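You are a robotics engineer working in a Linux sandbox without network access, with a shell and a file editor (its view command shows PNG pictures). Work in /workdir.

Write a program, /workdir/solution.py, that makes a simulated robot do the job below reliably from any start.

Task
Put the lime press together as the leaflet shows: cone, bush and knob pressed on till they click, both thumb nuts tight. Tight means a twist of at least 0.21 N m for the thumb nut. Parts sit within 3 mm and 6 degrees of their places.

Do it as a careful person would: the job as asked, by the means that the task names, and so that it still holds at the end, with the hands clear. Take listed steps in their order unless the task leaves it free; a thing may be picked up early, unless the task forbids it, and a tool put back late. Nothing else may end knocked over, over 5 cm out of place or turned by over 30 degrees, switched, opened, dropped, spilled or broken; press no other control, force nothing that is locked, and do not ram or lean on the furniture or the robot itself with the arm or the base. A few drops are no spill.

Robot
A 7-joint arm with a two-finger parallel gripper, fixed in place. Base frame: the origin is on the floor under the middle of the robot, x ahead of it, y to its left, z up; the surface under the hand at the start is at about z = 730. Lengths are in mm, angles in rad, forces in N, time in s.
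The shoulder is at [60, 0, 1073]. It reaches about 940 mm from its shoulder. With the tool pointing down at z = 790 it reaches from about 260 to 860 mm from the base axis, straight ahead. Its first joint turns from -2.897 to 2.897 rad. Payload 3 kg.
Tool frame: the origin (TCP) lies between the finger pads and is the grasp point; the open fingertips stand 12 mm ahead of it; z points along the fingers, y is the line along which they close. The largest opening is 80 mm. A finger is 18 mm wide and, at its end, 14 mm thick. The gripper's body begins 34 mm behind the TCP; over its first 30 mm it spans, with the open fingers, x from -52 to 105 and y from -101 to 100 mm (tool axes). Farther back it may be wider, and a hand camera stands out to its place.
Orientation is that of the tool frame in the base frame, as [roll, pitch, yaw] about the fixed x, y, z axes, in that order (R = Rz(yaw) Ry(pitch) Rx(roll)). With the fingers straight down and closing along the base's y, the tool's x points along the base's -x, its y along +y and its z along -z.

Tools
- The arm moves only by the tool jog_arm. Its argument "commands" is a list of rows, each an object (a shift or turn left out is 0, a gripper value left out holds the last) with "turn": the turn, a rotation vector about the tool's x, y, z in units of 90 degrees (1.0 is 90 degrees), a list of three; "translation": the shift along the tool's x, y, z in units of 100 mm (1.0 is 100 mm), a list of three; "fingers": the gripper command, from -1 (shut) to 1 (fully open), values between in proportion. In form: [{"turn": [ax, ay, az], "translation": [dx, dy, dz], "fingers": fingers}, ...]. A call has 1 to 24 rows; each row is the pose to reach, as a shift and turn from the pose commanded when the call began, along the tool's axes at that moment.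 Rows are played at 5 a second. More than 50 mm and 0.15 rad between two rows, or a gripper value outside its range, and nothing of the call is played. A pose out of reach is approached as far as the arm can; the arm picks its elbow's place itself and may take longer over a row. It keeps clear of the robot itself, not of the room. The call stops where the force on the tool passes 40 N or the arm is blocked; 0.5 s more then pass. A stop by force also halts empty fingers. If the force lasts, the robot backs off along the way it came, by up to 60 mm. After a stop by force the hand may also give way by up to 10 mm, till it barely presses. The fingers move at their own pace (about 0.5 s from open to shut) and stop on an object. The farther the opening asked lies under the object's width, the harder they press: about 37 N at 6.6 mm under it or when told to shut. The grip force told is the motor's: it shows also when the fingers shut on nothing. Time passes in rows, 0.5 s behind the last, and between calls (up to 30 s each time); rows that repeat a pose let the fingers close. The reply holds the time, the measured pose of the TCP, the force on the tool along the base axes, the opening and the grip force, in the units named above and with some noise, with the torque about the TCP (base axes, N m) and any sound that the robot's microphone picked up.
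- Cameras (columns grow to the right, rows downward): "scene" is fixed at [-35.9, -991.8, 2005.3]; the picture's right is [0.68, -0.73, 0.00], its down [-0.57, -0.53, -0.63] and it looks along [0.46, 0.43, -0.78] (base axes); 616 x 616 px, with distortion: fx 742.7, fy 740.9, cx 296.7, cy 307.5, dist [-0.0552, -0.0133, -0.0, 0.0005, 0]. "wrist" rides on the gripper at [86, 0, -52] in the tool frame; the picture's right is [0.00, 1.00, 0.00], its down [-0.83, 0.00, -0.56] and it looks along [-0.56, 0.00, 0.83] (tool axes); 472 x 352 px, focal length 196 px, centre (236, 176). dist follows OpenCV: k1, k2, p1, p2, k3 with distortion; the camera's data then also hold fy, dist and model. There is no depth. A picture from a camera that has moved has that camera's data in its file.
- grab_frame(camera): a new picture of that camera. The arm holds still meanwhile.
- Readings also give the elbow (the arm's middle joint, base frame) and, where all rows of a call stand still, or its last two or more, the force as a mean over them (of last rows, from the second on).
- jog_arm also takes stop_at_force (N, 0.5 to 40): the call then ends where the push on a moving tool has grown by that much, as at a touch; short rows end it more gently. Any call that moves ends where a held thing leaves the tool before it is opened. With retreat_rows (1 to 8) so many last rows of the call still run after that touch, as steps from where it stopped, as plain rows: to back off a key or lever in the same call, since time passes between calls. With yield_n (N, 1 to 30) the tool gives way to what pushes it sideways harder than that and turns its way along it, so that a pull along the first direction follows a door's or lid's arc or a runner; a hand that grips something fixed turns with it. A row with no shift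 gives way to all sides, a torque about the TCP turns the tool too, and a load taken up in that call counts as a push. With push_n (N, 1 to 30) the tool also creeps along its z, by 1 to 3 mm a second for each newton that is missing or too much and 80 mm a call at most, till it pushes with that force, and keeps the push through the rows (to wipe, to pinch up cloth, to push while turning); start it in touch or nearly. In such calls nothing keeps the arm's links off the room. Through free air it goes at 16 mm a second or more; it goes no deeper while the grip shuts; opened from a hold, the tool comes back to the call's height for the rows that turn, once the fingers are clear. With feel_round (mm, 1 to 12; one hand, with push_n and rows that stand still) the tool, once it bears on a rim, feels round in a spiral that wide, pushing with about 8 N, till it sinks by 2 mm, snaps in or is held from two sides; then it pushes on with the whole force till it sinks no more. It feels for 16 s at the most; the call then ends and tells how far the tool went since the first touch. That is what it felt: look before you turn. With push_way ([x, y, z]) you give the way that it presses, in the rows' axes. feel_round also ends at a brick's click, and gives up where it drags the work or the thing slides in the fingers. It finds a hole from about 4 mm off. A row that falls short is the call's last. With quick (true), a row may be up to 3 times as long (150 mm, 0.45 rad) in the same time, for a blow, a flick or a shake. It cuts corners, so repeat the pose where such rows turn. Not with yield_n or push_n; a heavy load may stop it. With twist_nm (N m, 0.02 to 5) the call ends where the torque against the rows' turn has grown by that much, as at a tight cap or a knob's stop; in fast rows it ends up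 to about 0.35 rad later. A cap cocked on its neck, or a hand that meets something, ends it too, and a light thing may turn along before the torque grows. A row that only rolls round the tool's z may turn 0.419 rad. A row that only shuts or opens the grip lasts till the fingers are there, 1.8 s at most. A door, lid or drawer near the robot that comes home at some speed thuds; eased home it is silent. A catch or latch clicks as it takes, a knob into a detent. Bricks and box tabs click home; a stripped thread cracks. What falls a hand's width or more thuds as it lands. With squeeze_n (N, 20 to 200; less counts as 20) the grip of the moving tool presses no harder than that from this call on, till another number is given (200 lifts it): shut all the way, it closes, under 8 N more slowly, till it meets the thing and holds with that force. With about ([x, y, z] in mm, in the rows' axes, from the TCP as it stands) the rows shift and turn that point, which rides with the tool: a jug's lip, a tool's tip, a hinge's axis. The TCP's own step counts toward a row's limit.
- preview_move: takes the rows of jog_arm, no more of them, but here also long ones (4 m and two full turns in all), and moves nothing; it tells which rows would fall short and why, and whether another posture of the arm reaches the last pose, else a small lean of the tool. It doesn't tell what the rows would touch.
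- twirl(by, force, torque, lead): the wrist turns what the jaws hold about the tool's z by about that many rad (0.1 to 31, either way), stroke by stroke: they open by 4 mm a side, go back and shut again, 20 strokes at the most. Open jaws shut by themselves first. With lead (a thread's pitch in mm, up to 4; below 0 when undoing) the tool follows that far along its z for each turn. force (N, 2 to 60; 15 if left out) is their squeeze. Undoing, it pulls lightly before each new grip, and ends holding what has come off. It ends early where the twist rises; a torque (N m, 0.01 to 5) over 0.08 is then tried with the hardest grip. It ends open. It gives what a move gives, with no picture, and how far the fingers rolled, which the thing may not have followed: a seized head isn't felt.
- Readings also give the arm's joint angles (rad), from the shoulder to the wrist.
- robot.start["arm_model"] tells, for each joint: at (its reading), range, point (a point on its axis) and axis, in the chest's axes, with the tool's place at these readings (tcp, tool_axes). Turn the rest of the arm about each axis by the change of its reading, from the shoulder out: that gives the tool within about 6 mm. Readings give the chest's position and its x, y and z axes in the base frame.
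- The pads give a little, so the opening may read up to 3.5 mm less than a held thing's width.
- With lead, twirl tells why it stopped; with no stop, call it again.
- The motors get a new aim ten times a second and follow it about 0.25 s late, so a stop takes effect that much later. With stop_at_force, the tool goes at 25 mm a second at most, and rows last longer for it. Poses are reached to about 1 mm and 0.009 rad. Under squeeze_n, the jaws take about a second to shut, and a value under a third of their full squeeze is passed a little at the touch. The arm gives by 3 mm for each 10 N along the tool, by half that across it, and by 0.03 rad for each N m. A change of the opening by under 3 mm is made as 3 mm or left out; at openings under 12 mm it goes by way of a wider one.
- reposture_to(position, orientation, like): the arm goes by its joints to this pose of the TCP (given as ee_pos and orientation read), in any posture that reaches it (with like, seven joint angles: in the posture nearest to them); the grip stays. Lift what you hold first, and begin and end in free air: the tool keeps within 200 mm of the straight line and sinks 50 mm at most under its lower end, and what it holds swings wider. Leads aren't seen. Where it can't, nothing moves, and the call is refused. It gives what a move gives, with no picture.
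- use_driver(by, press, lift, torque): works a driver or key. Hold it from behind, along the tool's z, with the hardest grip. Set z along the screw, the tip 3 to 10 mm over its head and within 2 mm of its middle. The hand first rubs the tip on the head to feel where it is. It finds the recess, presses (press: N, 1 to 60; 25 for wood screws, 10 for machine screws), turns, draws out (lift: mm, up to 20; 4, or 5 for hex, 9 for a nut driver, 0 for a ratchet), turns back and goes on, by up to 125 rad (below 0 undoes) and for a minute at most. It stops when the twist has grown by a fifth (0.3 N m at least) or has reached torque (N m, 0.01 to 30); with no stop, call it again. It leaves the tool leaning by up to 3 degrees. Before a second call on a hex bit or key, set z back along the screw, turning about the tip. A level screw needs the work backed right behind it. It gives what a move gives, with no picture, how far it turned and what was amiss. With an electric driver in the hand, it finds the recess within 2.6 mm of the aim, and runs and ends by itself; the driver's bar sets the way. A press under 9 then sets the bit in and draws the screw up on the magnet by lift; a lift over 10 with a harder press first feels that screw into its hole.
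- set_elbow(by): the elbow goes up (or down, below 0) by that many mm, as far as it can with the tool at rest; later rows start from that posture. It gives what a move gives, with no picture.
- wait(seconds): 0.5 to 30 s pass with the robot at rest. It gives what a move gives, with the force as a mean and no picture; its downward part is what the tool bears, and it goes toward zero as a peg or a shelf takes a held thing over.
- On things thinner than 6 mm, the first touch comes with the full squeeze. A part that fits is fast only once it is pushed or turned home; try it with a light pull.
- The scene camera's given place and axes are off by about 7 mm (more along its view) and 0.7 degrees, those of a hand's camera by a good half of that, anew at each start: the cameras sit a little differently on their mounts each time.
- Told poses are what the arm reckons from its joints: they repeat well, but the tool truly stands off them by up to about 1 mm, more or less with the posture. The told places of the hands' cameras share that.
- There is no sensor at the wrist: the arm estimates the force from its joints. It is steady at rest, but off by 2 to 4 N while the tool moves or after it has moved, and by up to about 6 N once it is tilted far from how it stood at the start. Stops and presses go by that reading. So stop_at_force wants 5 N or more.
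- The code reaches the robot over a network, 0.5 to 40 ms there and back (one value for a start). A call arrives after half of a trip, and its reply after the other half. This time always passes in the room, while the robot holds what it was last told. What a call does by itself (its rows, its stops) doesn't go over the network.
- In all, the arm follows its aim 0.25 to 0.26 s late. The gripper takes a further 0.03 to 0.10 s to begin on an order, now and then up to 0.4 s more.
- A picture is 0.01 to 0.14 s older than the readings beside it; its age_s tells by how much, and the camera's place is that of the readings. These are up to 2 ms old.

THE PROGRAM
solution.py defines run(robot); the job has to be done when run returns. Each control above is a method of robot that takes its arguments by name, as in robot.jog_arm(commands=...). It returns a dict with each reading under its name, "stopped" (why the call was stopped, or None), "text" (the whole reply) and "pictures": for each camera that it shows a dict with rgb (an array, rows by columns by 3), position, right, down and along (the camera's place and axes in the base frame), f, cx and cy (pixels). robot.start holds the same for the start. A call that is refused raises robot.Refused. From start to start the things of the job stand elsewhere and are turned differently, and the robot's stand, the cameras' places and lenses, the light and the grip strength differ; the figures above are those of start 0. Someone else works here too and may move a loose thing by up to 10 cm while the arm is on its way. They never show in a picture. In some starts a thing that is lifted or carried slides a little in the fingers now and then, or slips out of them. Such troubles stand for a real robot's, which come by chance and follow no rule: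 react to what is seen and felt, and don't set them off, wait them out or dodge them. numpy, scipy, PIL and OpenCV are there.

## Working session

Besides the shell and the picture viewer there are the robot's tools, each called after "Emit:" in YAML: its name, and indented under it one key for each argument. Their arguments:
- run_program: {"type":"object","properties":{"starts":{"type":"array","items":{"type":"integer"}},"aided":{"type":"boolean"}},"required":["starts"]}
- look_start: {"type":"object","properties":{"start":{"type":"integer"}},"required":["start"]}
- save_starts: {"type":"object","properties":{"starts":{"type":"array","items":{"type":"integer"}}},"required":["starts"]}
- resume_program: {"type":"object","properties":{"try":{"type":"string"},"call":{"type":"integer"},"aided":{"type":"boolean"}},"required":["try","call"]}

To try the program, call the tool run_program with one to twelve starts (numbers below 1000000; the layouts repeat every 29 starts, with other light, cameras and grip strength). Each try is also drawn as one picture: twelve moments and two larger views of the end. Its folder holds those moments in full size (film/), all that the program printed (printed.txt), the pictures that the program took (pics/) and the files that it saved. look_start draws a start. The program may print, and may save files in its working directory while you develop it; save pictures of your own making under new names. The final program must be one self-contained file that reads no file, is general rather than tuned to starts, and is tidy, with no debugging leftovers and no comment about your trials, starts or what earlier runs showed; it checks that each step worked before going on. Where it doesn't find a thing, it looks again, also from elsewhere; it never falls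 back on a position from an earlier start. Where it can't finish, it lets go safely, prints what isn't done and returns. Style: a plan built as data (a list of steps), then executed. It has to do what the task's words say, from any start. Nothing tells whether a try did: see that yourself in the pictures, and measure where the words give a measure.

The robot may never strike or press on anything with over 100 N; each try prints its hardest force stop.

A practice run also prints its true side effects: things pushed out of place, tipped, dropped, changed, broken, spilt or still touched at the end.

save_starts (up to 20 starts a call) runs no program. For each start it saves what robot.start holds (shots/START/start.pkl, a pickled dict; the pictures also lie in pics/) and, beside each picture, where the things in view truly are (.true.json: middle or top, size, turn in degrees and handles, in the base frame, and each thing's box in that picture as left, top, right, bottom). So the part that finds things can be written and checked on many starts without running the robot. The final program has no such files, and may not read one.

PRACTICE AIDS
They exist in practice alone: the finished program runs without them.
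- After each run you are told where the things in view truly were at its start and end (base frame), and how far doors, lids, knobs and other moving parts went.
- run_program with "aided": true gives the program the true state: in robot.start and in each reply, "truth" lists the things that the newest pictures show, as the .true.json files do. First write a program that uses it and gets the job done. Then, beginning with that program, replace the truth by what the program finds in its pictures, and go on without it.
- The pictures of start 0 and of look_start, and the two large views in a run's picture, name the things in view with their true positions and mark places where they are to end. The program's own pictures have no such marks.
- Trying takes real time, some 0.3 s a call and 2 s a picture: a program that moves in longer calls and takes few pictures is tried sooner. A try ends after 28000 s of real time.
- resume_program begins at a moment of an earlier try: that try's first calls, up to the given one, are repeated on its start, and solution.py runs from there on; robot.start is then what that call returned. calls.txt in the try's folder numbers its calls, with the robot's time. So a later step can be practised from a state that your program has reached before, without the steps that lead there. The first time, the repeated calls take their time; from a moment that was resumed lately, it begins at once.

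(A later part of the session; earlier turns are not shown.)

```bash
cd /workdir; cat dev/src/a_geom.py dev/src/b_shapes.py dev/src/c_arm.py
```

```text
"""Puts the lime press together in the leaflet's order.

The hand camera is calibrated on the stand. Parts are found by fitting their outlines to its
pictures, moves are checked against a model of the bench, and every step is checked by touch,
sound and sight. Lengths are in mm, angles in rad, forces in N.
"""
from copy import copy
from dataclasses import dataclass
from functools import cached_property
from itertools import product

import cv2
import numpy as np
from numpy.linalg import inv, norm
from scipy import ndimage
from scipy.spatial.transform import Rotation

# ---------------------------------------------------------------- geometry

PI = np.pi
DEG = PI / 180
UP = np.array([0.0, 0.0, 1.0])


def frame(position=(0, 0, 0), turn=(0, 0, 0)):
    """A 4x4 pose from a position and a rotation vector."""
    pose = np.eye(4)
    pose[:3, :3] = cv2.Rodrigues(np.array(turn, float))[0]
    pose[:3, 3] = position
    return pose


def hand_frame(point, yaw, lean=0.0, roll=0.0):
    """The tool at a point, its camera looking towards yaw, its fingers leaning that way and to the side."""
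    return frame(point, yaw * UP) @ frame(turn=(0, PI - lean, 0)) @ frame(turn=(roll, 0, 0))


def apply(pose, points):
    return np.asarray(points, float) @ pose[:3, :3].T + pose[:3, 3]


def shifted(pose, shift):
    return frame(shift) @ pose


def heading(vector):
    return np.arctan2(vector[1], vector[0])


def wrap(angle):
    return (angle + PI) % (2 * PI) - PI


def tilt_of(pose):
    return np.arccos(np.clip(pose[2, 2], -1, 1))


def ramp(value, low, high):
    return np.clip((value - low) / (high - low), 0, 1)


def spaced(start, end, step):
    """Values from start to end, both included, at most step apart."""
    span = np.max(np.abs(np.subtract(end, start)))
    return np.linspace(start, end, int(np.ceil(span / step)) + 1)


def lattice(*axes):
    return np.stack(np.meshgrid(*axes, indexing="ij"), axis=-1).astype(float)


def ring(radius, z, x=0.0, y=0.0, count=48):
    angle = np.arange(count) * 2 * PI / count
    return np.c_[x + radius * np.cos(angle), y + radius * np.sin(angle), np.full(count, float(z))]


def lathe(*profile, x=0.0, y=0.0, count=48):
    """Points on a turned surface, from its (radius, z) profile."""
    rows = [row for a, b in zip(profile, profile[1:]) for row in spaced(a, b, 20)[:-1]]
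    return np.vstack([ring(r, z, x, y, count) for r, z in rows + [profile[-1]]])


def block(x, y, z, far=None, step=10):
    """Points on a box; with far = (x, y) its section tapers to those spans at the second z."""
    near = np.array([x, y], float)
    far = near if far is None else np.array(far, float)
    counts = [len(spaced(*span, step)) for span in (x, y, z)]
    grid = np.array(list(product(*(np.linspace(0, 1, max(n, 2)) for n in counts))))
    grid = grid[((grid == 0) | (grid == 1)).any(1)]
    spans = near + grid[:, 2, None, None] * (far - near)
    flat = spans[..., 0] + grid[:, :2] * (spans[..., 1] - spans[..., 0])
    return np.c_[flat, z[0] + grid[:, 2] * (z[1] - z[0])]


def corners(x, y, z):
    return np.array(list(product(x, y, z)), float)


def rounded_plate(half_x, half_y, radius, z):
    arc = ring(radius, z) + 1e-9
    return np.vstack([arc + (sx * (half_x - radius), sy * (half_y - radius), 0)
                      for sx, sy in product((-1, 1), repeat=2)])


FACETS = np.vstack([ring(np.cos(e), np.sin(e), count=16) for e in np.arange(-60, 61, 30) * DEG]
                   + [UP, -UP])


class Solid:
    """The convex hull of some points, in a paint; one can see as deep into it as it is hollow."""

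    def __init__(self, points, paint="steel", hollow=0.0):
        self.points, self.paint, self.hollow = points, paint, hollow
        self.support = (points @ FACETS.T).max(0)
        self.low, self.high = points.min(0), points.max(0)

    def distance(self, points, reach):
        """Distances to the points, exact only below reach."""
        result = np.maximum(self.low - points, points - self.high).max(1)
        near = result < reach
        result[near] = (points[near] @ FACETS.T - self.support).max(1)
        return result

    def entry(self, eye, rays):
        """Where each ray from the eye enters the solid, in ray lengths; inf for a miss."""
        result = np.full(len(rays), np.inf)
        middle = (self.low + self.high) / 2 - eye
        aimed = norm(np.cross(rays, middle), axis=1) < norm(self.high - self.low) / 2 * norm(rays, axis=1)
        if aimed.any():
            slope = rays[aimed] @ FACETS.T + 1e-12
            crossing = (self.support - FACETS @ eye) / slope
            enter = np.where(slope < 0, crossing, 0).max(1)
            leave = np.where(slope > 0, crossing, np.inf).min(1)
            result[aimed] = np.where(enter < leave, enter + self.hollow, np.inf)
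        return result


@dataclass
class Rim:
    """A circular edge on a face that looks along the part's z (facing 1) or against it (-1)."""
    points: np.ndarray
    facing: int = 1
    paint: str = "hole"


class Shape:
    def __init__(self, *solids, rims=()):
        self.solids, self.rims, self.paint = solids, rims, solids[0].paint
        self.points = np.vstack([solid.points for solid in solids])
        self.middle = (self.points.min(0) + self.points.max(0)) / 2
        self.radius = norm(self.points - self.middle, axis=1).max()


@dataclass(eq=False)
class Body:
    shape: Shape
    pose: np.ndarray

    @property
    def middle(self):
        return apply(self.pose, self.shape.middle)

    def distance(self, points, reach=100.0):
        local = apply(inv(self.pose), points)
        return np.min([solid.distance(local, reach) for solid in self.shape.solids], axis=0)

    def entry(self, eye, rays):
        eye, rays = apply(inv(self.pose), eye), rays @ self.pose[:3, :3]
        return np.min([solid.entry(eye, rays) for solid in self.shape.solids], axis=0)


def clearance(poses, bodies, points):
    """For each pose, the least distance from points given in its frame to any of the bodies."""
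    placed = points @ poses[:, :3, :3].transpose(0, 2, 1) + poses[:, None, :3, 3]
    least, size = np.full(len(poses), 60.0), norm(points, axis=1).max()
    for body in bodies:
        near = body.distance(poses[:, :3, 3], 0) < size + 30
        if near.any():
            away = body.distance(placed[near].reshape(-1, 3), 30).reshape(near.sum(), -1)
            least[near] = np.minimum(least[near], away.min(1))
    return least


# ---------------------------------------------------------------- the kit, the bench and the hand

BOARD_TOP, BOARD_THICKNESS = 742.0, 12.0
POST_Y, POST_TOP, STUD_TOP = 68.0, 150.0, 175.0
STUD_PROFILE = (4, POST_TOP), (4, STUD_TOP - 1), (3, STUD_TOP)

STAND = Shape(
    Solid(np.vstack([rounded_plate(54.8, 84.8, 20.6, z) for z in (1.6, 13.2)]), "green"),
    *(Solid(lathe((7, 14), (7, POST_TOP), y=y)) for y in (-POST_Y, POST_Y)),
    *(Solid(lathe(*STUD_PROFILE, y=y)) for y in (-POST_Y, POST_Y)))
STUD = Shape(Solid(lathe(*STUD_PROFILE)))
CUP = Shape(Solid(lathe((28.2, 0), (29.2, 1), (29.2, 59.6))), rims=[Rim(ring(25.7, 59.6))])
SIEVE = Shape(Solid(lathe((25.2, 0), (25.2, 7.7)), "orange"), Solid(lathe((29, 7.7), (29, 23.8)), "orange", hollow=14))
CONE = Shape(Solid(lathe((17.9, 0), (17.9, 16.5), (14.9, 25), (9.4, 32), (0.5, 37)), "gold"))
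PLUNGER = Shape(Solid(lathe((24.4, 0), (24.4, 38.2), (22.2, 42.2))), Solid(lathe((5, 42.2), (5, 125))),
                rims=[Rim(ring(21.2, 0), -1)])
BAR = Shape(Solid(block((-85, 85), (-16, 16), (0, 12)), "green"),
            rims=[Rim(ring(r, 12, x=x)) for r, x in ((4.3, -POST_Y), (8.8, 0), (4.3, POST_Y))])
BUSH = Shape(Solid(lathe((8.6, 0), (8.6, 10)), "gold"), Solid(lathe((13.9, 10), (13.9, 21)), "gold"),
             rims=[Rim(ring(5.4, 21)), Rim(ring(5.4, 0), -1)])
NUT = Shape(Solid(lathe((8.5, 0), (8.5, 5.1)), "dark"), Solid(lathe((14.7, 5.1), (14.7, 17)), "dark"),
            rims=[Rim(ring(4.2, 17)), Rim(ring(4.2, 0), -1)])
KNOB = Shape(Solid(lathe((12, 0), (12, 9)), "red"),
             Solid(lathe((12, 9), (18.9, 13.5), (18.9, 25.4), (12.6, 31)), "red"), rims=[Rim(ring(5.2, 0), -1)])

# The bench, from the foot of the stand: x towards the back wall, y to the left.
BOARD_X, BOARD_Y = (-200, 160), (-430, 430)
GROUND = Shape(Solid(corners(BOARD_X, BOARD_Y, (-60, 0))),
               Solid(corners((-430, 200), (-900, 500), (-60, -BOARD_THICKNESS))))
SURROUNDS = Shape(
    Solid(corners((149, 200), BOARD_Y, (-60, 14))),
    Solid(lathe((6, -60), (6, 18), x=-90, y=-260)),
    Solid(corners((174, 400), (-1200, 700), (-700, 1200))),
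    Solid(corners((-1200, 400), (492, 700), (-700, 1200))),
    Solid(np.vstack([corners((-98, 200), (-880, -434), (-12,)), corners((56, 200), (-880, -434), (254,))])))


FINGERTIP = 12.0


def finger_solids(gap):
    """The fingers in the tool's frame, at an opening."""
    def across(side, inner, outer):
        return side * (gap / 2 + inner), side * (gap / 2 + outer)

    return [solid for s in (-1, 1) for solid in (
        Solid(block((-9, 9), across(s, 0, 14), (FINGERTIP, -9), step=7)),
        Solid(block((-9, 9), across(s, 5, 15), (-5, -36), far=((-11, 11), across(s, 1, 28)), step=8)))]


def pads(gap):
    """The black pads of the fingers, as the camera sees them."""
    return Shape(*(Solid(corners((-7.8, 9.2), (s * (gap / 2 - 0.4), s * (gap / 2 + 9.2)), (-5.9, 9.4)), "dark")
                   for s in (-1, 1)))


PALM = Solid(block((-20, 20), (-100, 100), (-34, -100), far=((-32, 32), (-103, 103))))
HAND_POINTS = np.vstack([
    PALM.points,
    block((-52, -25), (-18, 18), (-54, -96)),
    block((74, 112), (-16, 16), (-44, -77)),
    block((72, 96), (-9, 9), (-70, -112), far=((28, 52), (-9, 9))),
    lathe((45, -100), (45, -160), count=24),
    block((-28, 28), (-105, -45), (-108, -152), step=15)])


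@dataclass(frozen=True)
class Seat:
    """Where a part belongs. Heights are those of the part's foot above the stand's."""
    part: str
    onto: str               # what the part has to be lined up with
    entry: float            # the height at which it meets that
    height: float           # the height at which it ends
    proud: float = 0.0      # how far above that it rests till it is made fast
    y: float = 0.0          # its place across the stand
    peeks: tuple = (0,)     # sideways shifts from which the camera sees past it


@dataclass(eq=False)
class Part(Body):
    """A part of the kit. Its pose is None while it isn't known."""
    name: str
    width: float            # between the fingers
    waist: float            # the height of that width above its foot
    hold: float             # the TCP's height above its foot in a straight grip
    ends: tuple = (0, 180)  # the tilts, in degrees, at which it can stand
    lies: float = 90        # and the one at which it lies
    round: bool = True
    seat: Seat = None
    fast: bool = False


class Bench:
    """What is known of the bench: where its fixed things, the stand and the parts are."""

    def __init__(self, parts):
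        self.parts = parts
        self.ground, self.surrounds = Body(GROUND, None), Body(SURROUNDS, None)
        self.stand = Body(STAND, None)

    @property
    def site(self):
        return self.ground.pose

    @property
    def top(self):
        """The board's height, as the arm reckons it."""
        return BOARD_TOP if self.site is None else self.site[2, 3]

    def set_site(self, pose):
        self.ground.pose = self.surrounds.pose = self.stand.pose = pose

    @property
    def press(self):
        return [self.stand] + [part for part in self.parts if part.seat]

    def part_in(self, seat):
        return next((part for part in self.parts if part.seat is seat), None)

    def move_press(self, pose):
        change = pose @ inv(self.stand.pose)
        for body in self.press:
            body.pose = change @ body.pose

    def things(self, but=()):
        return [body for body in (self.stand, *self.parts) if body.pose is not None and body not in but]

    def levels(self, point, doubt=25.0):
        """The heights at which something near the point may be standing."""
        x, y, _ = apply(inv(self.site), point)
        inside = min(x - BOARD_X[0], y - BOARD_Y[0], BOARD_Y[1] - y)
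        return [self.top] * bool(inside > -doubt) + [self.top - BOARD_THICKNESS] * bool(inside < doubt)


# ---------------------------------------------------------------- the arm

class Trouble(Exception):
    """Something didn't go as planned; the step may be tried again."""


class Refusal(Trouble):
    """The robot wouldn't make a move."""


class Linkage:
    """The arm's kinematics. Every method works on a whole batch of postures."""

    def __init__(self, start):
        model = start["arm_model"]
        chest = np.eye(4)
        chest[:3, :3], chest[:3, 3] = np.transpose(start["chest axes"]), start["chest position"]
        self.home, self.range = np.array(model["at"]), np.array(model["range"])
        self.points = apply(chest, model["point"])
        axes = np.array(model["axis"]) @ chest[:3, :3].T
        self.axes = axes / norm(axes, axis=1, keepdims=True)
        turn = Rotation.from_matrix(np.transpose(model["tool_axes"])).as_rotvec()
        self.tool = chest @ frame(model["tcp"], turn)
        self.twists = np.zeros((7, 4, 4))
        for twist, axis, point in zip(self.twists, self.axes, self.points):
            twist[:3, :3], twist[:3, 3] = np.cross(np.eye(3), axis), np.cross(point, axis)
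        self.shoulder, elbow, wrist = self.points[[1, 3, 5]]
        side, motor = self.axes[5], apply(self.tool, (0, 0, -207))
        self.balls = (
            [(2, p, 85) for p in np.linspace(self.shoulder, elbow, 5)[2:]]
            + [(4, p, 80) for p in np.linspace(elbow, wrist, 8)[:4]]
            + [(4, p + 75 * side, 52) for p in np.linspace(wrist, wrist - 200 * self.axes[4], 6)]
            + [(4, wrist + d * side, 62) for d in (0, 40, 76)]
            + [(5, p, 54) for p in (motor, (motor + wrist) / 2, apply(self.tool, (0, 0, -245)))])

    def links(self, postures):
        """How each link has moved from its place at the start."""
        angles = (np.atleast_2d(postures) - self.home)[..., None, None]
        steps = np.eye(4) + np.sin(angles) * self.twists + (1 - np.cos(angles)) * (self.twists @ self.twists)
        for joint in range(1, 7):
            steps[:, joint] = steps[:, joint - 1] @ steps[:, joint]
        return steps

    def pose(self, posture):
        return self.links(posture)[0, 6] @ self.tool

    def reach(self, goals, seeds, rounds=14):
        """The postures nearest the seeds that put the tool at the goals, and which of them do."""
        postures = np.array(seeds, float)
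        for _ in range(rounds):
            links = self.links(postures)
            tools = links[:, 6] @ self.tool
            turn = Rotation.from_matrix(goals[:, :3, :3] @ tools[:, :3, :3].transpose(0, 2, 1))
            error = np.c_[(goals - tools)[:, :3, 3] / 300, turn.as_rotvec()]
            axes = np.einsum("njab,jb->nja", links[..., :3, :3], self.axes)
            points = np.einsum("njab,jb->nja", links[..., :3, :3], self.points) + links[..., :3, 3]
            rates = np.concatenate([np.cross(axes, tools[:, None, :3, 3] - points) / 300, axes], axis=2)
            weights = np.linalg.solve(rates.transpose(0, 2, 1) @ rates + 1e-4 * np.eye(6), error[..., None])
            step = (rates @ weights)[..., 0]
            postures += step / np.maximum(1, np.abs(step).max(1, keepdims=True) / 0.4)
        room = np.minimum(postures - self.range[:, 0], self.range[:, 1] - postures)
        return postures, (norm(error, axis=1) < 1e-3) & (room.min(1) > 0.15) & (postures[:, 3] > 0.62)

    def seeds(self, goals, swivel):
        """Postures with the elbow up, swung sideways by swivel, that suit the goals roughly."""
        wrists = goals[:, :3, 3] - 207 * goals[:, :3, 2] - self.shoulder
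        azimuth = heading(wrists.T)
        roll = azimuth - heading(goals[:, :3, 1].T) + PI / 2
        middle = self.range[6].mean()
        return np.transpose(np.broadcast_arrays(
            azimuth - swivel, 0.4, swivel, 1.9, 0, 0.9, middle + wrap(roll - middle)))

    def track(self, posture, shift):
        """The postures at every 10 mm of a straight shift of the tool, and whether each is in reach."""
        tool, parts = self.pose(posture), np.linspace(np.zeros(3), shift, int(norm(shift) / 10 + 0.9) + 1)
        goals = np.array([shifted(tool, part) for part in parts])
        return self.reach(goals, np.tile(posture, (len(goals), 1)), rounds=8)

    def clearance(self, postures, bodies, hand_points):
        """For each posture, the least distance from the arm and hand to any of the bodies."""
        links = self.links(postures)
        least = clearance(links[:, 6] @ self.tool, bodies, hand_points)
        balls = np.stack([links[:, link, :3] @ np.append(p, 1) for link, p, _ in self.balls], axis=1)
        radii = np.array([radius for _, _, radius in self.balls])
        for body in bodies:
            away = body.distance(balls.reshape(-1, 3), 120).reshape(len(links), -1) - radii
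            least = np.minimum(least, away.min(1))
        return least


class Arm:
    """The robot's controls, in terms of poses in the base frame."""

    def __init__(self, robot):
        self.robot, self.state = robot, robot.start
        self.aim, self.clicked = self.pose, False

    @property
    def pose(self):
        turn = Rotation.from_euler("xyz", self.state["orientation"])
        return frame(self.state["ee_pos"], turn.as_rotvec())

    @property
    def posture(self):
        return np.array(self.state["joint angles"], float)

    @property
    def gap(self):
        return self.state["finger_gap"]

    def command(self, control, aim=None, **arguments):
        """Runs a control that is meant to end at aim; tells whether it ran to its end."""
        try:
            self.state = getattr(self.robot, control)(**arguments)
        except self.robot.Refused as refusal:
            raise Refusal(f"the robot refused {control}: {refusal}") from None
        self.clicked |= any(sound in str(self.state.get("heard")) for sound in ("snap", "click"))
        finished = not self.state["stopped"]
        self.aim = aim if finished and aim is not None else self.pose
        return finished

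    def slide(self, goal, step=30.0, **options):
        """Moves the tool along a straight line; tells whether it got there."""
        change = inv(self.aim) @ goal
        shift, turn = change[:3, 3], Rotation.from_matrix(change[:3, :3]).as_rotvec()
        count = int(max(norm(shift) / step, norm(turn) / 0.1)) + 1
        if count > 24:
            halfway = self.aim @ frame(shift / 2, turn / 2)
            return self.slide(halfway, step, **options) and self.slide(goal, step, **options)
        rows = [{"translation": (part * shift / 100).tolist(), "turn": (part * turn / (PI / 2)).tolist()}
                for part in np.arange(1, count + 1) / count]
        return self.command("jog_arm", goal, commands=rows, **options)

    def swing(self, goal, posture):
        """Moves joint by joint to the goal; tells whether it got there."""
        angles = Rotation.from_matrix(goal[:3, :3]).as_euler("xyz")
        return self.command("reposture_to", goal, position=goal[:3, 3].tolist(),
                            orientation=angles.tolist(), like=posture.tolist())

    def set_gap(self, gap, **options):
        row = {"fingers": float(np.clip(gap / 40 - 1, -1, 1))}
        self.command("jog_arm", self.aim, commands=[row], **options)

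    def push_down(self, force, shift=(0, 0, 0)):
        """Pushes with the force, for a moment or along a shift."""
        axes = self.aim[:3, :3]
        steps = np.linspace(0, 1, int(np.clip(norm(shift) / 5, 8, 24)))
        rows = [{"translation": (step / 100 * axes.T @ shift).tolist()} for step in steps]
        self.command("jog_arm", commands=rows, push_n=force, push_way=(-axes[2]).tolist())

    def stopped_by(self, *words):
        return any(word in (self.state["stopped"] or "") for word in words)
```

```bash
cd /workdir; cat dev/src/d_move.py dev/src/e_eye.py
```

```text
# ---------------------------------------------------------------- moving without touching

@dataclass(eq=False)
class Approach:
    """A tool pose, the hover pose that leads straight to it, and the arm's posture there."""
    goal: np.ndarray
    hover: np.ndarray
    posture: np.ndarray
    cost: float


class Mover:
    """Chooses and makes moves that keep the arm, the hand and its load clear of known bodies."""

    LEVERS = np.array([800, 800, 500, 550, 250, 250, 130])
    SWIVELS = (0, -0.45, 0.45, -0.9, 0.9)
    RISES = (0, 30, 60, 90, 120, 160, 220, 300)
    MARGINS = (16, 9, 4)

    def __init__(self, arm, bench):
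        self.arm, self.bench, self.linkage = arm, bench, Linkage(arm.robot.start)
        self.load = self.grip = self.perch = self.target = None
        self.failures = []

    @property
    def ground(self):
        return [] if self.bench.site is None else [self.bench.ground]

    def obstacles(self, but=()):
        return [] if self.bench.site is None else [self.bench.surrounds, *self.bench.things((self.load, *but))]

    def hand_points(self, gap, laden=True):
        points = [HAND_POINTS] + [solid.points for solid in finger_solids(gap)]
        if laden and self.load:
            points.append(apply(self.grip, self.load.shape.points))
        return np.vstack(points)

    def choose(self, goals, costs, gap, rises=0.0, close=(), least=3.0, onward=(0, 0, 0), limit=np.inf):
        """The cheapest of the goals that can be approached from a rise above it, or None.

        The hand may come very near the ground and the close bodies, and its load may touch them.
        It must also be free to make the onward shift from the goal. Goals like those that have led to
        trouble cost more.
        """
        goals = np.array(goals)
        costs, rises = (np.broadcast_to(values, len(goals)) for values in (costs, rises))
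        for failure in self.failures:
            costs = costs + np.exp(-np.square((goals - failure) / (0.6, 0.6, 0.6, 30)).sum((1, 2)))
        starts = [self.perch.posture, self.arm.posture] if self.perch else [self.arm.posture]
        hand, laden = self.hand_points(gap, laden=False), self.hand_points(gap)
        checks = (self.obstacles(but=close), laden), (close, hand), (self.ground, hand)

        def penalty(measure, batch):
            room, near, above = (measure(batch, *check) for check in checks)
            fits = (room >= least) & (np.minimum(near, above) >= 0.8)
            return np.where(fits, 1.2 * ramp(room, 18, 3) ** 2 + 0.5 * ramp(near, 12, 1) ** 2, np.inf)

        best, shut_in = Approach(None, None, None, limit), set()
        for batch in np.array_split(np.argsort(costs), len(goals) // 32 + 1):
            if costs[batch[0]] > best.cost - 0.05:
                break
            batch = batch[costs[batch] + penalty(clearance, goals[batch]) < best.cost]
            if not len(batch):
                continue
            batch, swivels = (grid.ravel() for grid in np.meshgrid(batch, self.SWIVELS))
            postures, reached = self.linkage.reach(goals[batch], self.linkage.seeds(goals[batch], swivels))
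            efforts = costs[batch] + 0.3 * np.abs(swivels) + 0.03 * norm(postures - self.arm.posture, axis=1)
            bounds = np.where(reached, efforts + penalty(self.linkage.clearance, postures), np.inf)
            for i in np.argsort(bounds):
                if bounds[i] >= best.cost - 0.05 or batch[i] in shut_in:
                    continue
                goal, rise = goals[batch[i]], rises[batch[i]] * UP
                (up, can_rise), (on, can_shift) = (self.linkage.track(postures[i], way) for way in (rise, onward))
                total = efforts[i] + penalty(self.linkage.clearance, np.vstack([up, on])).max()
                if total < best.cost and can_rise.all() and can_shift.all():
                    if any(self.route(start, up[-1], laden) for start in starts):
                        best = Approach(goal, shifted(goal, rise), up[-1], total)
                    else:
                        shut_in.add(batch[i])
        return best if best.goal is not None else None

    def route(self, start, end, points):
        """A way between postures, or None: the shifts out from both ends, and the posture to swing to."""
        bodies = self.ground + self.obstacles()

        def room(postures):
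            return self.linkage.clearance(postures, bodies, points)

        def exits(posture):
            inward = (self.linkage.shoulder - self.linkage.pose(posture)[:3, 3])[:2]
            options = []
            for way in (UP, np.append(0.6 * inward / norm(inward), 0.8)):
                path, reached = self.linkage.track(posture, self.RISES[-1] * way)
                rooms = room(path)
                free = reached & (rooms >= min(3, rooms[0] - 1.5))
                options.append([(rise * way, path[rise // 10], rooms[rise // 10])
                                for rise in self.RISES if free[1:rise // 10 + 1].all()])
            return max(options, key=len)

        def is_free(first, last, margin):
            count = int(np.abs(first - last) @ self.LEVERS / max(margin, 6)) + 2
            return all(room(np.linspace(first, last, n)[1:-1]).min() >= margin for n in (8, count + 1))

        if room([start, end]).min() >= self.MARGINS[0] and is_free(start, end, self.MARGINS[0]):
            return np.zeros(3), np.zeros(3), end
        pairs = sorted(product(exits(start), exits(end)), key=lambda pair: norm([pair[0][0], pair[1][0]]))
        hemmed = max(min(up[2], down[2]) for up, down in pairs)
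        for margin in self.MARGINS if hemmed > 5 else (hemmed - 1.5,):
            for up, down in pairs:
                if min(up[2], down[2]) >= margin and is_free(up[1], down[1], margin):
                    return up[0], down[0], down[1]
        return None

    def travel(self, approach):
        """Goes to the approach's hover pose, by way of the perch if there is no nearer way."""
        points = self.hand_points(self.arm.gap)
        route = self.route(self.arm.posture, approach.posture, points)
        if route is None and self.perch not in (None, approach):
            self.travel(self.perch)
            route = self.route(self.arm.posture, approach.posture, points)
        self.target = approach.goal
        if route is None:
            raise Trouble("there is no free way for the arm")
        rise, sink, posture = route
        self.slide(shifted(self.arm.aim, rise))
        self.swing(shifted(approach.hover, sink), posture)
        self.slide(approach.hover)

    def swing(self, goal, posture):
        """Swings the joints to the posture, in halves wherever the tool's way or its tilt would bow."""
        postures = np.linspace(self.arm.posture, posture, 5)
        poses = self.linkage.links(postures)[:, 6] @ self.linkage.tool
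        chord = np.linspace(poses[0], poses[-1], 5)
        ups = chord[:, 2, :3] / norm(chord[:, 2, :3], axis=1, keepdims=True)
        if norm((poses - chord)[2, :3, 3]) < 120 and norm(poses[:, 2, :3] - ups, axis=1).max() < 0.04:
            try:
                return self.check(self.arm.swing(goal, posture))
            except Refusal:
                if np.abs(posture - postures[2]).max() < 0.1:
                    return self.slide(goal)
        self.swing(poses[2], postures[2])
        return self.swing(goal, posture)

    def slide(self, goal, step=30.0):
        if not np.allclose(goal, self.arm.aim):
            self.check(self.arm.slide(goal, step))

    def feel(self, goal, force=8.0, within=0.0):
        """Moves gently towards the goal; tells whether it got there, or within so much, before a touch."""
        finished = self.arm.slide(goal, 4.0, stop_at_force=force)
        self.check_load()
        return finished or norm((self.arm.pose - goal)[:3, 3]) < within

    def check(self, finished):
        self.check_load()
        if not finished:
            raise Trouble(f"a move ended early: {self.arm.state['stopped']}")

    def check_load(self):
        if self.load and (self.arm.gap < 4 or self.arm.stopped_by("left the tool")):
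            lost, self.load = self.load, None
            lost.pose = None
            raise Trouble(f"the {lost.name} slipped out of the fingers")


# ---------------------------------------------------------------- seeing

HUES = {"green": (140, 45), "gold": (43, 12), "orange": (22, 9), "red": (0, 11)}


def camera_frame(shot):
    pose = np.eye(4)
    pose[:3] = np.transpose([shot["right"], shot["down"], shot["along"], shot["position"]])
    return pose


def sample(image, pixels):
    """An image's values at an array (rows, columns, 2) of pixels."""
    pixels = pixels.astype(np.float32)
    return cv2.remap(image, pixels[..., 0], pixels[..., 1], cv2.INTER_LINEAR, borderMode=cv2.BORDER_REPLICATE)


@dataclass
class Outline:
    """Points on a body's visible edges: in its own frame, in the picture, and their outward normals."""
    points: np.ndarray
    pixels: np.ndarray
    normals: np.ndarray
    paints: np.ndarray


class Picture:
    """A picture of the hand camera, balanced so that the board is white."""

    def __init__(self, shot, eye, gap):
        self.eye, self.hand = eye, camera_frame(shot) @ inv(eye.told_mount)
        self.focal, self.centre = shot["f"], np.array([shot["cx"], shot["cy"]])
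        self.size = np.array(shot["rgb"].shape[1::-1])
        self.blinds = [Body(Shape(PALM, *finger_solids(gap)), self.hand)]
        rgb = shot["rgb"].astype(np.float32) + 1
        light = rgb.mean(2)
        bright = light >= np.median(light)
        cast = np.median(rgb[bright] / light[bright, None], axis=0)
        self.colour = (rgb / cast / np.percentile(light, 85)).astype(np.float32)
        self.grain = float(np.median(np.sqrt(np.square(np.gradient(self.smooth, axis=1)).mean(2))))

    @property
    def smooth(self):
        return cv2.GaussianBlur(self.colour, (0, 0), 0.7)

    @property
    def camera(self):
        return self.hand @ self.eye.mount

    def pixels(self, seen):
        """Pixels of points given in the camera's frame."""
        return seen[..., :2] / np.maximum(seen[..., 2:], 1) * self.focal + self.centre

    def project(self, points):
        return self.pixels(apply(inv(self.camera), points))

    def rays(self, pixels):
        return np.c_[(pixels - self.centre) / self.focal, np.ones(len(pixels))] @ self.camera[:3, :3].T

    def inside(self, pixels, border=3):
        return ((pixels > border) & (pixels < self.size - 1 - border)).all(-1)

    def depths(self, pixels, bodies):
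        """How deep in the picture the nearest of the bodies lies at each pixel."""
        eye, rays = self.camera[:3, 3], self.rays(pixels)
        return np.min([body.entry(eye, rays) for body in bodies], axis=0)

    def shows(self, body, others):
        """The share of the body that is in the picture and not hidden by the hand or the others."""
        seen = apply(inv(self.camera) @ body.pose, body.shape.points[::5])
        pixels = self.pixels(seen)
        clear = self.depths(pixels, [*self.blinds, *others]) > seen[:, 2]
        return np.mean(clear & self.inside(pixels) & (seen[:, 2] > 20))

    def silhouette(self, bodies, grow=2):
        mask = np.zeros(self.size[::-1], np.uint8)
        for body in bodies:
            for solid in body.shape.solids:
                seen = apply(inv(self.camera) @ body.pose, solid.points)
                if (seen[:, 2] > 5).any():
                    hull = cv2.convexHull(self.pixels(seen[seen[:, 2] > 5]).round().astype(np.int32))
                    cv2.fillConvexPoly(mask, hull, 1)
        return cv2.dilate(mask, np.ones((2 * grow + 1,) * 2, np.uint8)) > 0

    @cached_property
    def paints(self):
        """For each paint, how well each pixel matches it."""
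        hue, saturation, value = cv2.split(cv2.cvtColor(self.smooth, cv2.COLOR_RGB2HSV))
        vivid = ramp(saturation * value / (value + 0.06), 0.18, 0.36)
        maps = {name: vivid * ramp(np.abs((hue - middle + 180) % 360 - 180), 1.3 * span, 0.8 * span)
                for name, (middle, span) in HUES.items()}
        maps["dark"] = ramp(np.log(value), -0.25, -1.6) * (1 - vivid)
        maps["steel"] = (1 - vivid) * ramp(value, 0.2, 0.34)
        return maps

    def evidence(self, paint, others):
        """A map of the paint; for steel, maps of the edges in eight directions that the others don't explain."""
        if paint != "steel":
            return self.paints[paint]
        right, down = np.gradient(self.smooth, axis=(1, 0))
        across = [np.sqrt(np.square(x * right + y * down).mean(2)) for x, y, _ in ring(1, 0, count=16)[:8].tolist()]
        maps = [ramp(across[i] - across[i - 4], 0.5 * self.grain, 2 * self.grain + 0.012) for i in range(8)]
        maps = np.array([edges - cv2.blur(edges, (15, 15)) for edges in maps])
        maps[:, self.silhouette([*self.blinds, *others])] = 0.1
        return maps

    def trace(self, seen, spacing):
        """Samples the hull of points in the camera's frame: the points, pixels and outward normals."""
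        seen = seen[seen[:, 2] > 8]
        if len(seen) < 3:
            return np.zeros((0, 3)), np.zeros((0, 2)), np.zeros((0, 2))
        first = seen[cv2.convexHull(self.pixels(seen).astype(np.float32), returnPoints=False)[:, 0]]
        second = np.roll(first, -1, axis=0)
        sides = self.pixels(second) - self.pixels(first)
        lengths = norm(sides, axis=1) + 1e-9
        ends = np.cumsum(lengths)
        marks = np.arange(spacing / 2, ends[-1], spacing)
        side = np.searchsorted(ends, marks)
        first, second = first[side], second[side]
        part = (1 - (ends[side] - marks) / lengths[side])[:, None]
        part = part * first[:, 2:] / (part * first[:, 2:] + (1 - part) * second[:, 2:])
        points = first + part * (second - first)
        pixels, normals = self.pixels(points), sides[side, ::-1] * (1, -1) / lengths[side, None]
        keep = self.inside(pixels)
        return points[keep], pixels[keep], normals[keep]

    def outline(self, body, others=None, spacing=2.0):
        """The body's edges that neither itself nor, if given, the hand and the others hide."""
        relative = inv(self.camera) @ body.pose
        eye = inv(relative)[:3, 3]
        rims = [rim for rim in body.shape.rims if rim.facing * (eye[2] - rim.points[0, 2]) > 0.2 * norm(eye)]
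        pieces = []
        for piece in (*body.shape.solids, *rims):
            seen, pixels, normals = self.trace(apply(relative, piece.points), spacing)
            rays = self.rays(pixels + 2 * normals) @ body.pose[:3, :3]
            keep = np.ones(len(seen), bool)
            for solid in body.shape.solids:
                if solid is not piece:
                    keep &= solid.entry(eye, rays) >= (np.inf if solid.paint == piece.paint else seen[:, 2] - 6)
            pieces.append((seen[keep], pixels[keep], normals[keep], np.full(keep.sum(), piece.paint, object)))
        seen, pixels, normals, paints = (np.concatenate(column) for column in zip(*pieces))
        keep = np.ones(len(seen), bool)
        if others is not None:
            for offset in (-1.5, 2.5):
                keep &= self.depths(pixels + offset * normals, [*self.blinds, *others]) > seen[:, 2] - 1
        return Outline(apply(inv(relative), seen[keep]), pixels[keep], normals[keep], paints[keep])

    def find_edges(self, outline, reach):
        """Looks along the outline's normals: the likeliest edge pixel on each, and its quality."""
        steps = np.arange(-reach - 2, reach + 2.1, 0.5)
        lines = outline.pixels[:, None] + steps[:, None] * outline.normals[:, None]
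        along = outline.normals[:, None, ::-1] * (1, -1)
        values = np.mean([sample(self.colour, lines + side * along) for side in (-0.8, 0, 0.8)], axis=0)
        slope = np.sqrt(np.square(values[:, 3:-1] + values[:, 4:] - values[:, 1:-3] - values[:, :-4]).mean(2)) / 3
        before, peak, after = slope[:, 1:-3], slope[:, 2:-2], slope[:, 3:-1]
        quality = ramp(peak, self.grain, 2 * self.grain + 0.04) * (peak >= before) * (peak >= after)
        for paint in set(outline.paints) - {"steel"}:
            rows = outline.paints == paint
            inner = -4 * values[rows].mean(2) if paint == "hole" else sample(self.paints[paint], lines[rows])
            quality[rows] *= ramp(inner[:, :-8] - inner[:, 8:], 0, 0.5)
        steps = steps[4:-4]
        best = np.arange(len(lines)), np.argmax(quality * peak ** 0.3 * np.exp(-0.5 * (steps / reach) ** 2), axis=1)
        before, peak, after = before[best], peak[best], after[best]
        fine = np.clip((before - after) / np.minimum(before - 2 * peak + after, -1e-6) / 4, -0.25, 0.25)
        return outline.pixels + (steps[best[1]] + fine)[:, None] * outline.normals, quality[best]


class Eye:
    """The hand camera: where it sits, and fitting bodies to its pictures."""

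    def __init__(self, arm):
        self.arm = arm
        self.mount = self.told_mount = inv(arm.pose) @ camera_frame(arm.robot.start["pictures"]["wrist"])
        self.bleed = 0.25

    def snap(self):
        return Picture(self.arm.robot.grab_frame(camera="wrist")["pictures"]["wrist"], self, self.arm.gap)

    def calibrate(self, stand, pictures):
        """Learns the camera's place from the pads and its turn from the stand; tells the stand's pose."""
        turn = 0.01, 0.01, 0.01
        pose = self.fit(stand, (10, 10, 0, 0, 0, 0.05), pictures, [], (12, 8, 5, 3, 2, 1.5, 1.5), (5, 5, 5, *turn, 0.3))
        from_hand = [copy(picture) for picture in pictures]
        for picture in from_hand:
            picture.hand = np.eye(4)
        self.fit(Body(pads(self.arm.gap), np.eye(4)), np.zeros(6), from_hand, None, slack=(1, 1, 1, 0, 0, 0, 0))
        stand = Body(stand.shape, pose)
        return self.fit(stand, (10, 10, 1, 0, 0, 0.05), pictures, [], (3, 2, 1.5, 1.5), (0, 0, 0, *turn, 0))

    def fit(self, body, spread, pictures, others, reaches=(4, 2.5, 1.5), slack=(0,) * 7):
        """The pose near the body's at which its edges lie on those in the pictures.

        The spread tells how far it may be shifted along, and turned about, its own axes. The slack
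        tells the same for the camera in the tool's frame, and for the bleeding of light across edges.
        """
        mount, bleed, pivot = self.mount, self.bleed, body.shape.middle
        ways = np.diag([*spread, *slack])
        ways = ways[ways.any(1)]

        def model(values):
            change = values @ ways
            return (body.pose @ frame(pivot + change[:3], change[3:6]) @ frame(-pivot),
                    frame(change[6:9], change[9:12]) @ mount, bleed + change[12])

        def misses(pose, mount, bleed):
            return np.concatenate([
                ((picture.pixels(apply(inv(picture.hand @ mount) @ pose, outline.points)) - edges)
                 * outline.normals).sum(1) - bleed * np.where(outline.paints == "hole", 0, 1)
                for picture, outline, edges, _ in found])

        values, pose, unit = np.zeros(len(ways)), body.pose, np.eye(len(ways))
        for reach in reaches:
            outlines = [(picture, picture.outline(Body(body.shape, pose), others)) for picture in pictures]
            found = [(picture, outline, *picture.find_edges(outline, reach))
                     for picture, outline in outlines if len(outline.points)]
            if not found:
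                break
            quality = np.concatenate([item[3] for item in found])
            miss = misses(*model(values))
            rates = np.transpose([(misses(*model(values + 0.01 * way)) - miss) / 0.01 for way in unit])
            step = np.zeros(len(values))
            for scale in (reach, reach / 2, reach / 4, reach / 4):
                weights = 3 * quality / (1 + ((miss + rates @ step) / scale) ** 2)
                step = -np.linalg.solve(rates.T * weights @ rates + unit, rates.T @ (weights * miss) + values)
            values = values + step
            pose, self.mount, self.bleed = model(values)
        return pose

    @staticmethod
    def sweep(body, shifts, views):
        """Roughly how well the body's outline suits the views (pictures with their evidence) at each shift."""
        total, count = np.zeros(len(shifts)), 0.5
        for picture, evidence in views:
            depth = apply(inv(picture.camera), body.middle)[2]
            if depth < 40 or not picture.inside(picture.project(body.middle), 0):
                continue
            scale = picture.focal / depth
            outline = picture.outline(body, spacing=scale * body.shape.radius / 9)
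            painted = outline.paints == body.shape.paint
            if painted.sum() < 10:
                continue
            pixels = picture.project(apply(body.pose, outline.points) + shifts[:, None])
            if body.shape.paint == "steel":
                direction = np.round(heading(outline.normals.T) * 8 / PI).astype(int) % 8
                column, row = np.moveaxis(np.clip(pixels.round().astype(int), 0, picture.size - 1), -1, 0)
                match = evidence[direction, row, column]
            else:
                margin = (1 + 2 * scale) * outline.normals
                match = (sample(evidence, pixels - margin) - sample(evidence, pixels + margin))[:, painted]
            total, count = total + match.mean(1, dtype=float), count + 1
        return total / count

    def likeness(self, body, pictures, others):
        """From 0 to 1, how well the pictures bear out the body: by its edges and by its paint."""
        matched, due, shared, covered = 0.0, 1e-6, 0.0, 1e-6
        paint = body.shape.paint
        for picture in pictures:
            outline = picture.outline(body, others)
            if len(outline.points) < 8:
                continue
            found, quality = picture.find_edges(outline, 1.5)
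            miss = ((outline.pixels - found) * outline.normals).sum(1) - self.bleed
            matched += quality @ np.exp(-0.5 * (miss / 0.8) ** 2)
            due += np.where(outline.paints == "hole", 0.6, 1).sum()
            painted = Body(Shape(*(s for s in body.shape.solids if s.paint == paint)), body.pose)
            extent = picture.project(apply(body.pose, painted.shape.points))
            low, high = extent.min(0), extent.max(0)
            low, high = low - 0.2 * (high - low), high + 0.2 * (high - low)
            grid = np.stack(np.meshgrid(*np.linspace(low, high, 22).T), axis=-1).reshape(-1, 2)
            grid = grid[picture.inside(grid)]
            if not len(grid):
                continue
            depth = picture.depths(grid, [painted])
            clear = picture.depths(grid, [*picture.blinds, *others]) >= depth
            own, match = np.isfinite(depth)[clear], sample(picture.paints[paint], grid[:, None])[clear, 0]
            shared += match[own].sum()
            covered += own.sum() + (0 if paint == "steel" else match[~own].sum())
        by_chance = 0.2 if paint == "steel" else 0
        return float(ramp(matched / due * (shared / covered) ** 0.5, by_chance, 1))
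```

```bash
cd /workdir; cat dev/src/f_find.py dev/src/g_scout.py
```

```text
# ---------------------------------------------------------------- finding things in pictures

def likeliest(*options):
    return max(options, key=lambda option: option[0])


class Finder:
    """Works out from pictures where parts are and which way up."""

    AREA = (-370, 160), (-490, 470)
    SURE = 0.5

    def __init__(self, eye, bench):
        self.eye, self.bench = eye, bench

    def patches(self, part, pictures):
        """The likeliest spots for a painted part: where all pictures show its paint."""
        step = 6.0
        grid = apply(self.bench.site, lattice(*(np.arange(*span, step) for span in (*self.AREA, (-6, 220)))))
        total, count = np.zeros(grid.shape[:3]), np.full(grid.shape[:3], 0.7)
        masks = [other for other in self.bench.things(but=[part]) if other.shape.paint != "green" or not part.round]
        for picture in pictures:
            pixels = picture.project(grid).reshape(len(grid), -1, 2)
            hidden = picture.silhouette([*picture.blinds, *masks])
            clear = picture.inside(pixels) & (sample(hidden.astype(np.float32), pixels) < 0.5)
            total += (clear * sample(picture.paints[part.shape.paint], pixels)).reshape(total.shape)
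            count += clear.reshape(total.shape)
        width = 0.4 * part.shape.radius / step
        spot, around = (ndimage.gaussian_filter(total / count, (w, w, 0.7)) for w in (width, 3 * width))
        match = (spot - around) * np.linspace(1, 0.5, grid.shape[2])
        peaks = (match == ndimage.maximum_filter(match, (5, 5, 9))) & (match > 0.25 * match.max())
        return grid[peaks][np.argsort(-match[peaks])[:8]]

    def guesses(self, part, spot, tilt, resting):
        """Poses of the part at a tilt and all spins: at the spot, or resting on the bench below it."""
        count = 1 if part.round and tilt % 180 == 0 else max(12, int(part.shape.radius / 2))
        for spin in np.arange(count if part.round else count // 2) * 2 * PI / count:
            pose = frame(spot, spin * UP) @ frame(turn=(tilt * DEG, 0, 0)) @ frame(-part.shape.middle)
            lowest = apply(pose, part.shape.points)[:, 2].min()
            for level in self.bench.levels(spot, 45) if resting else [lowest]:
                yield shifted(pose, (level - lowest) * UP)

    def locate(self, part, spots, pictures, tilts, resting, reach=24):
        """The pose near one of the spots, from one of the tilts, that suits the pictures best, and how well."""
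        others = self.bench.things(but=[part])
        views = [(picture, picture.evidence(part.shape.paint, others)) for picture in pictures]
        across = np.arange(-reach, reach + 1, 3)
        shifts = lattice(across, across, [0] if resting else np.arange(-12, 13, 4)).reshape(-1, 3)
        flat = resting and tilts == part.ends
        starts = []
        for spot, tilt in product(spots, tilts):
            chance = (1 if flat else 0.85) * (1 - tilt / 3600)
            for pose in self.guesses(part, spot, tilt, resting):
                scores = self.eye.sweep(Body(part.shape, pose), shifts, views)
                body = Body(part.shape, shifted(pose, shifts[scores.argmax()]))
                if all(other.distance(body.middle[None])[0] > 4 for other in (self.bench.surrounds, *others)):
                    starts.append((scores.max() * chance, body, chance))
        spread = (5, 5, 2, 0, 0) if flat else (5, 5, 5, 0.3, 0.3)
        best, tried = (0.0, None), []
        for _, start, chance in sorted(starts, key=lambda option: -option[0]):
            if len(tried) < 8 and sum(norm(start.middle - middle) < 40 for middle in tried) < max(2, 6 / len(spots)):
                tried.append(start.middle)
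                pose = self.eye.fit(start, (*spread, 0.15 * (not part.round)), pictures, others, (6, 4, 3, 2, 1.5))
                body = Body(part.shape, pose)
                shown = ramp(sum(picture.shows(body, others) for picture in pictures), 0.2, 0.9)
                likeness = chance * shown * self.support(body, others) * self.eye.likeness(body, pictures, others)
                best = likeliest(best, (likeness, pose))
        return best

    def examine(self, part, spots, pictures):
        """The part's pose near one of the spots, whichever way it is turned, and how well it suits the pictures."""
        best = self.locate(part, spots, pictures, part.ends, resting=True)
        if best[0] > self.SURE:
            spots = [apply(best[1], part.shape.middle)]
        tilts = (*part.ends, 45, part.lies, 135) if part.round else part.ends
        return likeliest(best, self.locate(part, spots, pictures, tilts, resting=False))

    def search(self, part, pictures):
        """The part's pose anywhere on the bench, and how well it suits the pictures."""
        if part.shape.paint != "steel":
            return self.examine(part, self.patches(part, pictures), pictures)
        tiles = apply(self.bench.site, lattice(*(np.arange(*span, 90) + 45 for span in self.AREA), [0])).reshape(-1, 3)
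        best = self.locate(part, tiles, pictures, part.ends, resting=True, reach=45)
        if best[0] < self.SURE:
            best = likeliest(best, self.locate(part, tiles, pictures, (part.lies,), resting=True, reach=45))
        return best

    def settle(self, part, pictures):
        """The part's pose, made level if it is as good as standing on the bench."""
        axis = part.pose[:3, 2]
        level = frame(turn=np.cross(axis, UP) * np.sign(axis[2]))[:3, :3]
        pose = frame(part.middle)
        pose[:3, :3] = level @ part.pose[:3, :3]
        pose = pose @ frame(-part.shape.middle)
        above = min((part.middle[2] - part.shape.middle[2] - z for z in self.bench.levels(part.middle)), key=abs)
        if abs(axis[2]) < np.cos(5 * DEG) or abs(above) > 3.5:
            return part.pose
        spread = (3, 3, 0, 0, 0, 0 if part.round else 0.03)
        return self.eye.fit(Body(part.shape, shifted(pose, -above * UP)), spread, pictures, self.bench.things(but=[part]))

    def support(self, body, others):
        """1 for a body that rests on something, less for one that floats or is sunk in the ground."""
        points = apply(body.pose, body.shape.points)
        above = self.bench.ground.distance(points).min()
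        gap = min([above] + [max(other.distance(points).min(), 0) for other in others])
        return 0.5 + 0.5 * np.exp(-0.5 * (gap / 3) ** 2)

    def recheck(self, part, pictures):
        """The part's pose if it has shifted a little at most, and how well that suits the pictures."""
        others = self.bench.things(but=[part])
        tilted = 0.1 < tilt_of(part.pose) < PI - 0.1
        spread = (1, 1, 1, 0, 0, 0) if tilted else (3, 3, 0, 0, 0, 0 if part.round else 0.03)
        pose = self.eye.fit(part, spread, pictures, others, (6, 3, 2, 1.5))
        return self.eye.likeness(Body(part.shape, pose), pictures, others), pose

    def stand(self, pictures):
        """The stand's pose, facing away from the robot, and how well it suits the pictures."""
        grid = lattice(*[np.arange(-1100, 1100, 10)] * 2, [self.bench.top])[:, :, 0]
        views, green = [(picture, picture.paints["green"]) for picture in pictures], np.zeros(grid.shape[:2])
        for picture, evidence in views:
            pixels = picture.project(grid + 14 * UP)
            green += sample(evidence, pixels) * picture.inside(pixels)
        green = ndimage.gaussian_filter(green, 4)
        peaks = (green == ndimage.maximum_filter(green, 11)) & (green > 0.15)
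        shifts = lattice(*[np.arange(-60, 61, 4)] * 2, [0]).reshape(-1, 3)
        starts = []
        for spot, turn in product(grid[peaks][np.argsort(-green[peaks])[:3]], np.arange(-12, 12) * PI / 24):
            body = Body(STAND, frame(spot, (heading(spot) + turn) * UP))
            scores = self.eye.sweep(body, shifts, views)
            starts.append((scores.max(), shifted(body.pose, shifts[scores.argmax()])))
        best = (0.0, None)
        for _, pose in sorted(starts, key=lambda option: -option[0])[:5]:
            load = [Body(part.shape, pose @ inv(self.bench.stand.pose) @ part.pose) for part in self.bench.press[1:]]
            pose = self.eye.fit(Body(STAND, pose), (8, 8, 0, 0, 0, 0.1), pictures, load, (6, 3, 2, 1.5))
            best = likeliest(best, (self.eye.likeness(Body(STAND, pose), pictures, load), pose))
        return best


# ---------------------------------------------------------------- looking about

class Scout:
    """Takes the hand camera to where it can see, and keeps the model of the bench true."""

    FOUND = 0.3

    def __init__(self, mover):
        self.mover, self.arm, self.bench = mover, mover.arm, mover.bench
        self.eye = Eye(self.arm)
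        self.finder = Finder(self.eye, self.bench)
        self.surveys = 0

    def look_from(self, *poses):
        """Pictures from those of the tool poses that can be reached."""
        pictures = []
        for pose in poses:
            approach = self.mover.choose([pose], 0, self.arm.gap, least=10)
            if approach:
                self.mover.travel(approach)
                pictures.append(self.eye.snap())
        return pictures

    def look_at(self, body, count=2):
        """Close pictures of a body from different sides."""
        distance, points = 170 + 1.2 * body.shape.radius, apply(body.pose, body.shape.points[::7])
        blinds = self.mover.obstacles(but=[body])
        goals, costs, yaws = [], [], []
        for yaw, lean, scale in product(np.arange(12) * PI / 6, (0, 15 * DEG), (1, 1.3, 1.7)):
            camera = hand_frame((0, 0, 0), yaw, lean) @ self.eye.mount
            spot = body.middle - scale * distance * camera[:3, 2]
            hidden = np.mean(np.min([blind.entry(spot, points - spot) for blind in blinds], axis=0) < 1)
            goals.append(hand_frame(spot - camera[:3, 3], yaw, lean))
            costs.append(scale + lean + 3 * hidden)
            yaws.append(yaw)
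        pictures = []
        for _ in range(count):
            approach = self.mover.choose(goals, costs, self.arm.gap, least=16)
            if approach is None:
                raise Trouble("there is no place to look from")
            self.mover.travel(approach)
            pictures.append(self.eye.snap())
            costs = costs + 2 * np.exp(-(wrap(np.array(yaws) - heading(-approach.goal[:3, 0])) / 0.9) ** 2)
        return pictures

    def find_bench(self):
        """Finds the stand from high up, and with it the bench that it stands on."""
        scene, shoulder = self.arm.robot.start["pictures"]["scene"], self.mover.linkage.shoulder
        eye, along = np.array(scene["position"]), np.array(scene["along"])
        ahead = heading(eye + along * (BOARD_TOP - eye[2]) / along[2] - shoulder)
        self.mover.slide(shifted(self.arm.aim, (1100 - self.arm.aim[2, 3]) * UP))
        for radius, turn in product((380, 470), (0, 0.5, -0.5, 1.0, -1.0)):
            pose = frame(shoulder, (ahead + turn) * UP) @ hand_frame((radius, 0, 100), 0)
            self.mover.perch = self.mover.choose([pose], 0, self.arm.gap)
            pictures = self.look_from(pose)
            likeness, pose = self.finder.stand(pictures)
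            note('bench', round(likeness, 2))
            if likeness > 0.22:
                self.bench.set_site(pose)
                return pictures
        raise Trouble("the stand can't be found")

    def survey(self):
        """Pictures of the whole bench, from other places each time."""
        back, side, yaw = ((-170, 260, 0), (-110, 200, 0.5), (-230, 230, -0.5))[self.surveys % 3]
        self.surveys += 1
        self.mover.travel(self.mover.perch)
        if not self.mover.load:
            self.arm.set_gap(80)
        return self.look_from(*(self.bench.site @ hand_frame((back, y, 350), yaw * np.sign(y - 1), -12 * DEG)
                                for y in (-side, 0, side)))

    def begin(self):
        """Finds the stand, calibrates the camera on it, and finds the parts."""
        wide = self.find_bench() + self.survey()
        site = self.bench.site
        wide += self.look_from(*(site @ hand_frame((0, 0, 290), yaw) for yaw in np.arange(-1, 3) * PI / 2))
        near = self.look_from(*(site @ hand_frame((0, side * POST_Y, 205), yaw)
                                for side, yaw in ((1, PI / 2), (1, 0), (-1, 0), (-1, -PI / 2))))
        self.bench.set_site(self.eye.calibrate(self.bench.stand, wide + near))
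        self.find_lost(wide)

    def find_lost(self, pictures):
        """Looks in the pictures for every loose part whose place isn't known."""
        lost = [part for part in self.bench.parts if part.pose is None]
        for part in sorted(lost, key=lambda part: (part.shape.paint in ("steel", "dark"), -part.shape.radius)):
            likeness, pose = self.finder.search(part, pictures)
            note('find', part.name, round(likeness, 2), part if pose is None else Body(part.shape, pose))
            part.pose = pose if likeness > self.FOUND else None

    def review(self, pictures, but):
        """Finds anew the loose parts that should be in the last picture but aren't."""
        picture = pictures[-1]
        for part in self.bench.things(but=[but, *self.bench.press]):
            if picture.shows(part, self.bench.things(but=[part])) > 0.8:
                likeness, _ = self.finder.recheck(part, [picture])
                note('review', part.name, round(likeness, 2)) if likeness < 0.35 else None
                if likeness < 0.12:
                    part.pose = None

    def inspect(self, part):
        """Finds out from close by just how a loose part lies."""
        for _ in range(5):
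            if part.pose is None:
                self.find_lost(self.survey())
                continue
            aimed, pictures = part.middle, self.look_at(part)
            likeness, pose = self.finder.examine(part, [aimed], pictures)
            note('inspect', part.name, round(likeness, 2), part if pose is None else Body(part.shape, pose))
            part.pose = pose if likeness > self.FOUND else None
            self.review(pictures, but=part)
            if any(other.pose is None for other in self.bench.parts):
                self.find_lost(pictures)
            if part.pose is not None and norm(part.middle - aimed) < 25:
                part.pose = self.finder.settle(part, pictures)
                return
        raise Trouble(f"the {part.name} can't be found")

    def track_press(self, pictures, focus=(0, 0, 0)):
        """Measures where the stand is now, most truly at a point of its frame."""
        stand = self.bench.stand
        others = self.bench.things(but=[stand, self.mover.load])
        rough = Body(STAND, self.eye.fit(stand, (6, 6, 0, 0, 0, 0.06), pictures, others, reaches=(12, 8, 4, 2.5)))
        fits = [Body(STAND, self.eye.fit(start, (0.8, 0.8, 0.5, 0.002, 0.002, 0.01), pictures, others, (2, 1.5, 1.5)))
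                for start in (stand, rough)]
        scores = [self.eye.likeness(body, pictures, others) for body in fits]
        if max(scores) < 0.2:
            raise Trouble("the stand isn't where it was")
        best = fits[scores[1] > 1.15 * scores[0]].pose
        point = apply(best, focus)
        pose = frame((*point[:2], self.bench.top + focus[2]), heading(best[:3, 0]) * UP) @ frame(np.negative(focus))
        note('track', np.round(scores, 2), (inv(stand.pose) @ pose)[:2, 3], round(heading((inv(stand.pose) @ pose)[:3, 0]) / DEG, 2), 'rough', (inv(stand.pose) @ rough.pose)[:2, 3], pose[:2, 3]) if max(scores) < 0.35 or norm((pose - stand.pose)[:2, 3]) > 1.2 else None
        self.bench.move_press(pose)

    def take_stock(self):
        """Looks over the whole bench and finds whatever isn't where it was."""
        pictures, stand = self.survey(), self.bench.stand
        likeness, pose = self.finder.stand(pictures)
        before = self.eye.likeness(stand, pictures, self.bench.press[1:])
        note('stock', round(before, 2), round(likeness, 2), None if pose is None else (inv(stand.pose) @ pose)[:2, 3])
        if likeness > max(0.22, 1.3 * before):
            self.bench.move_press(pose)
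        for part in self.bench.things(but=[self.mover.load, *self.bench.press]):
            if self.finder.recheck(part, pictures)[0] < 0.15:
                part.pose = None
        self.find_lost(pictures)
```

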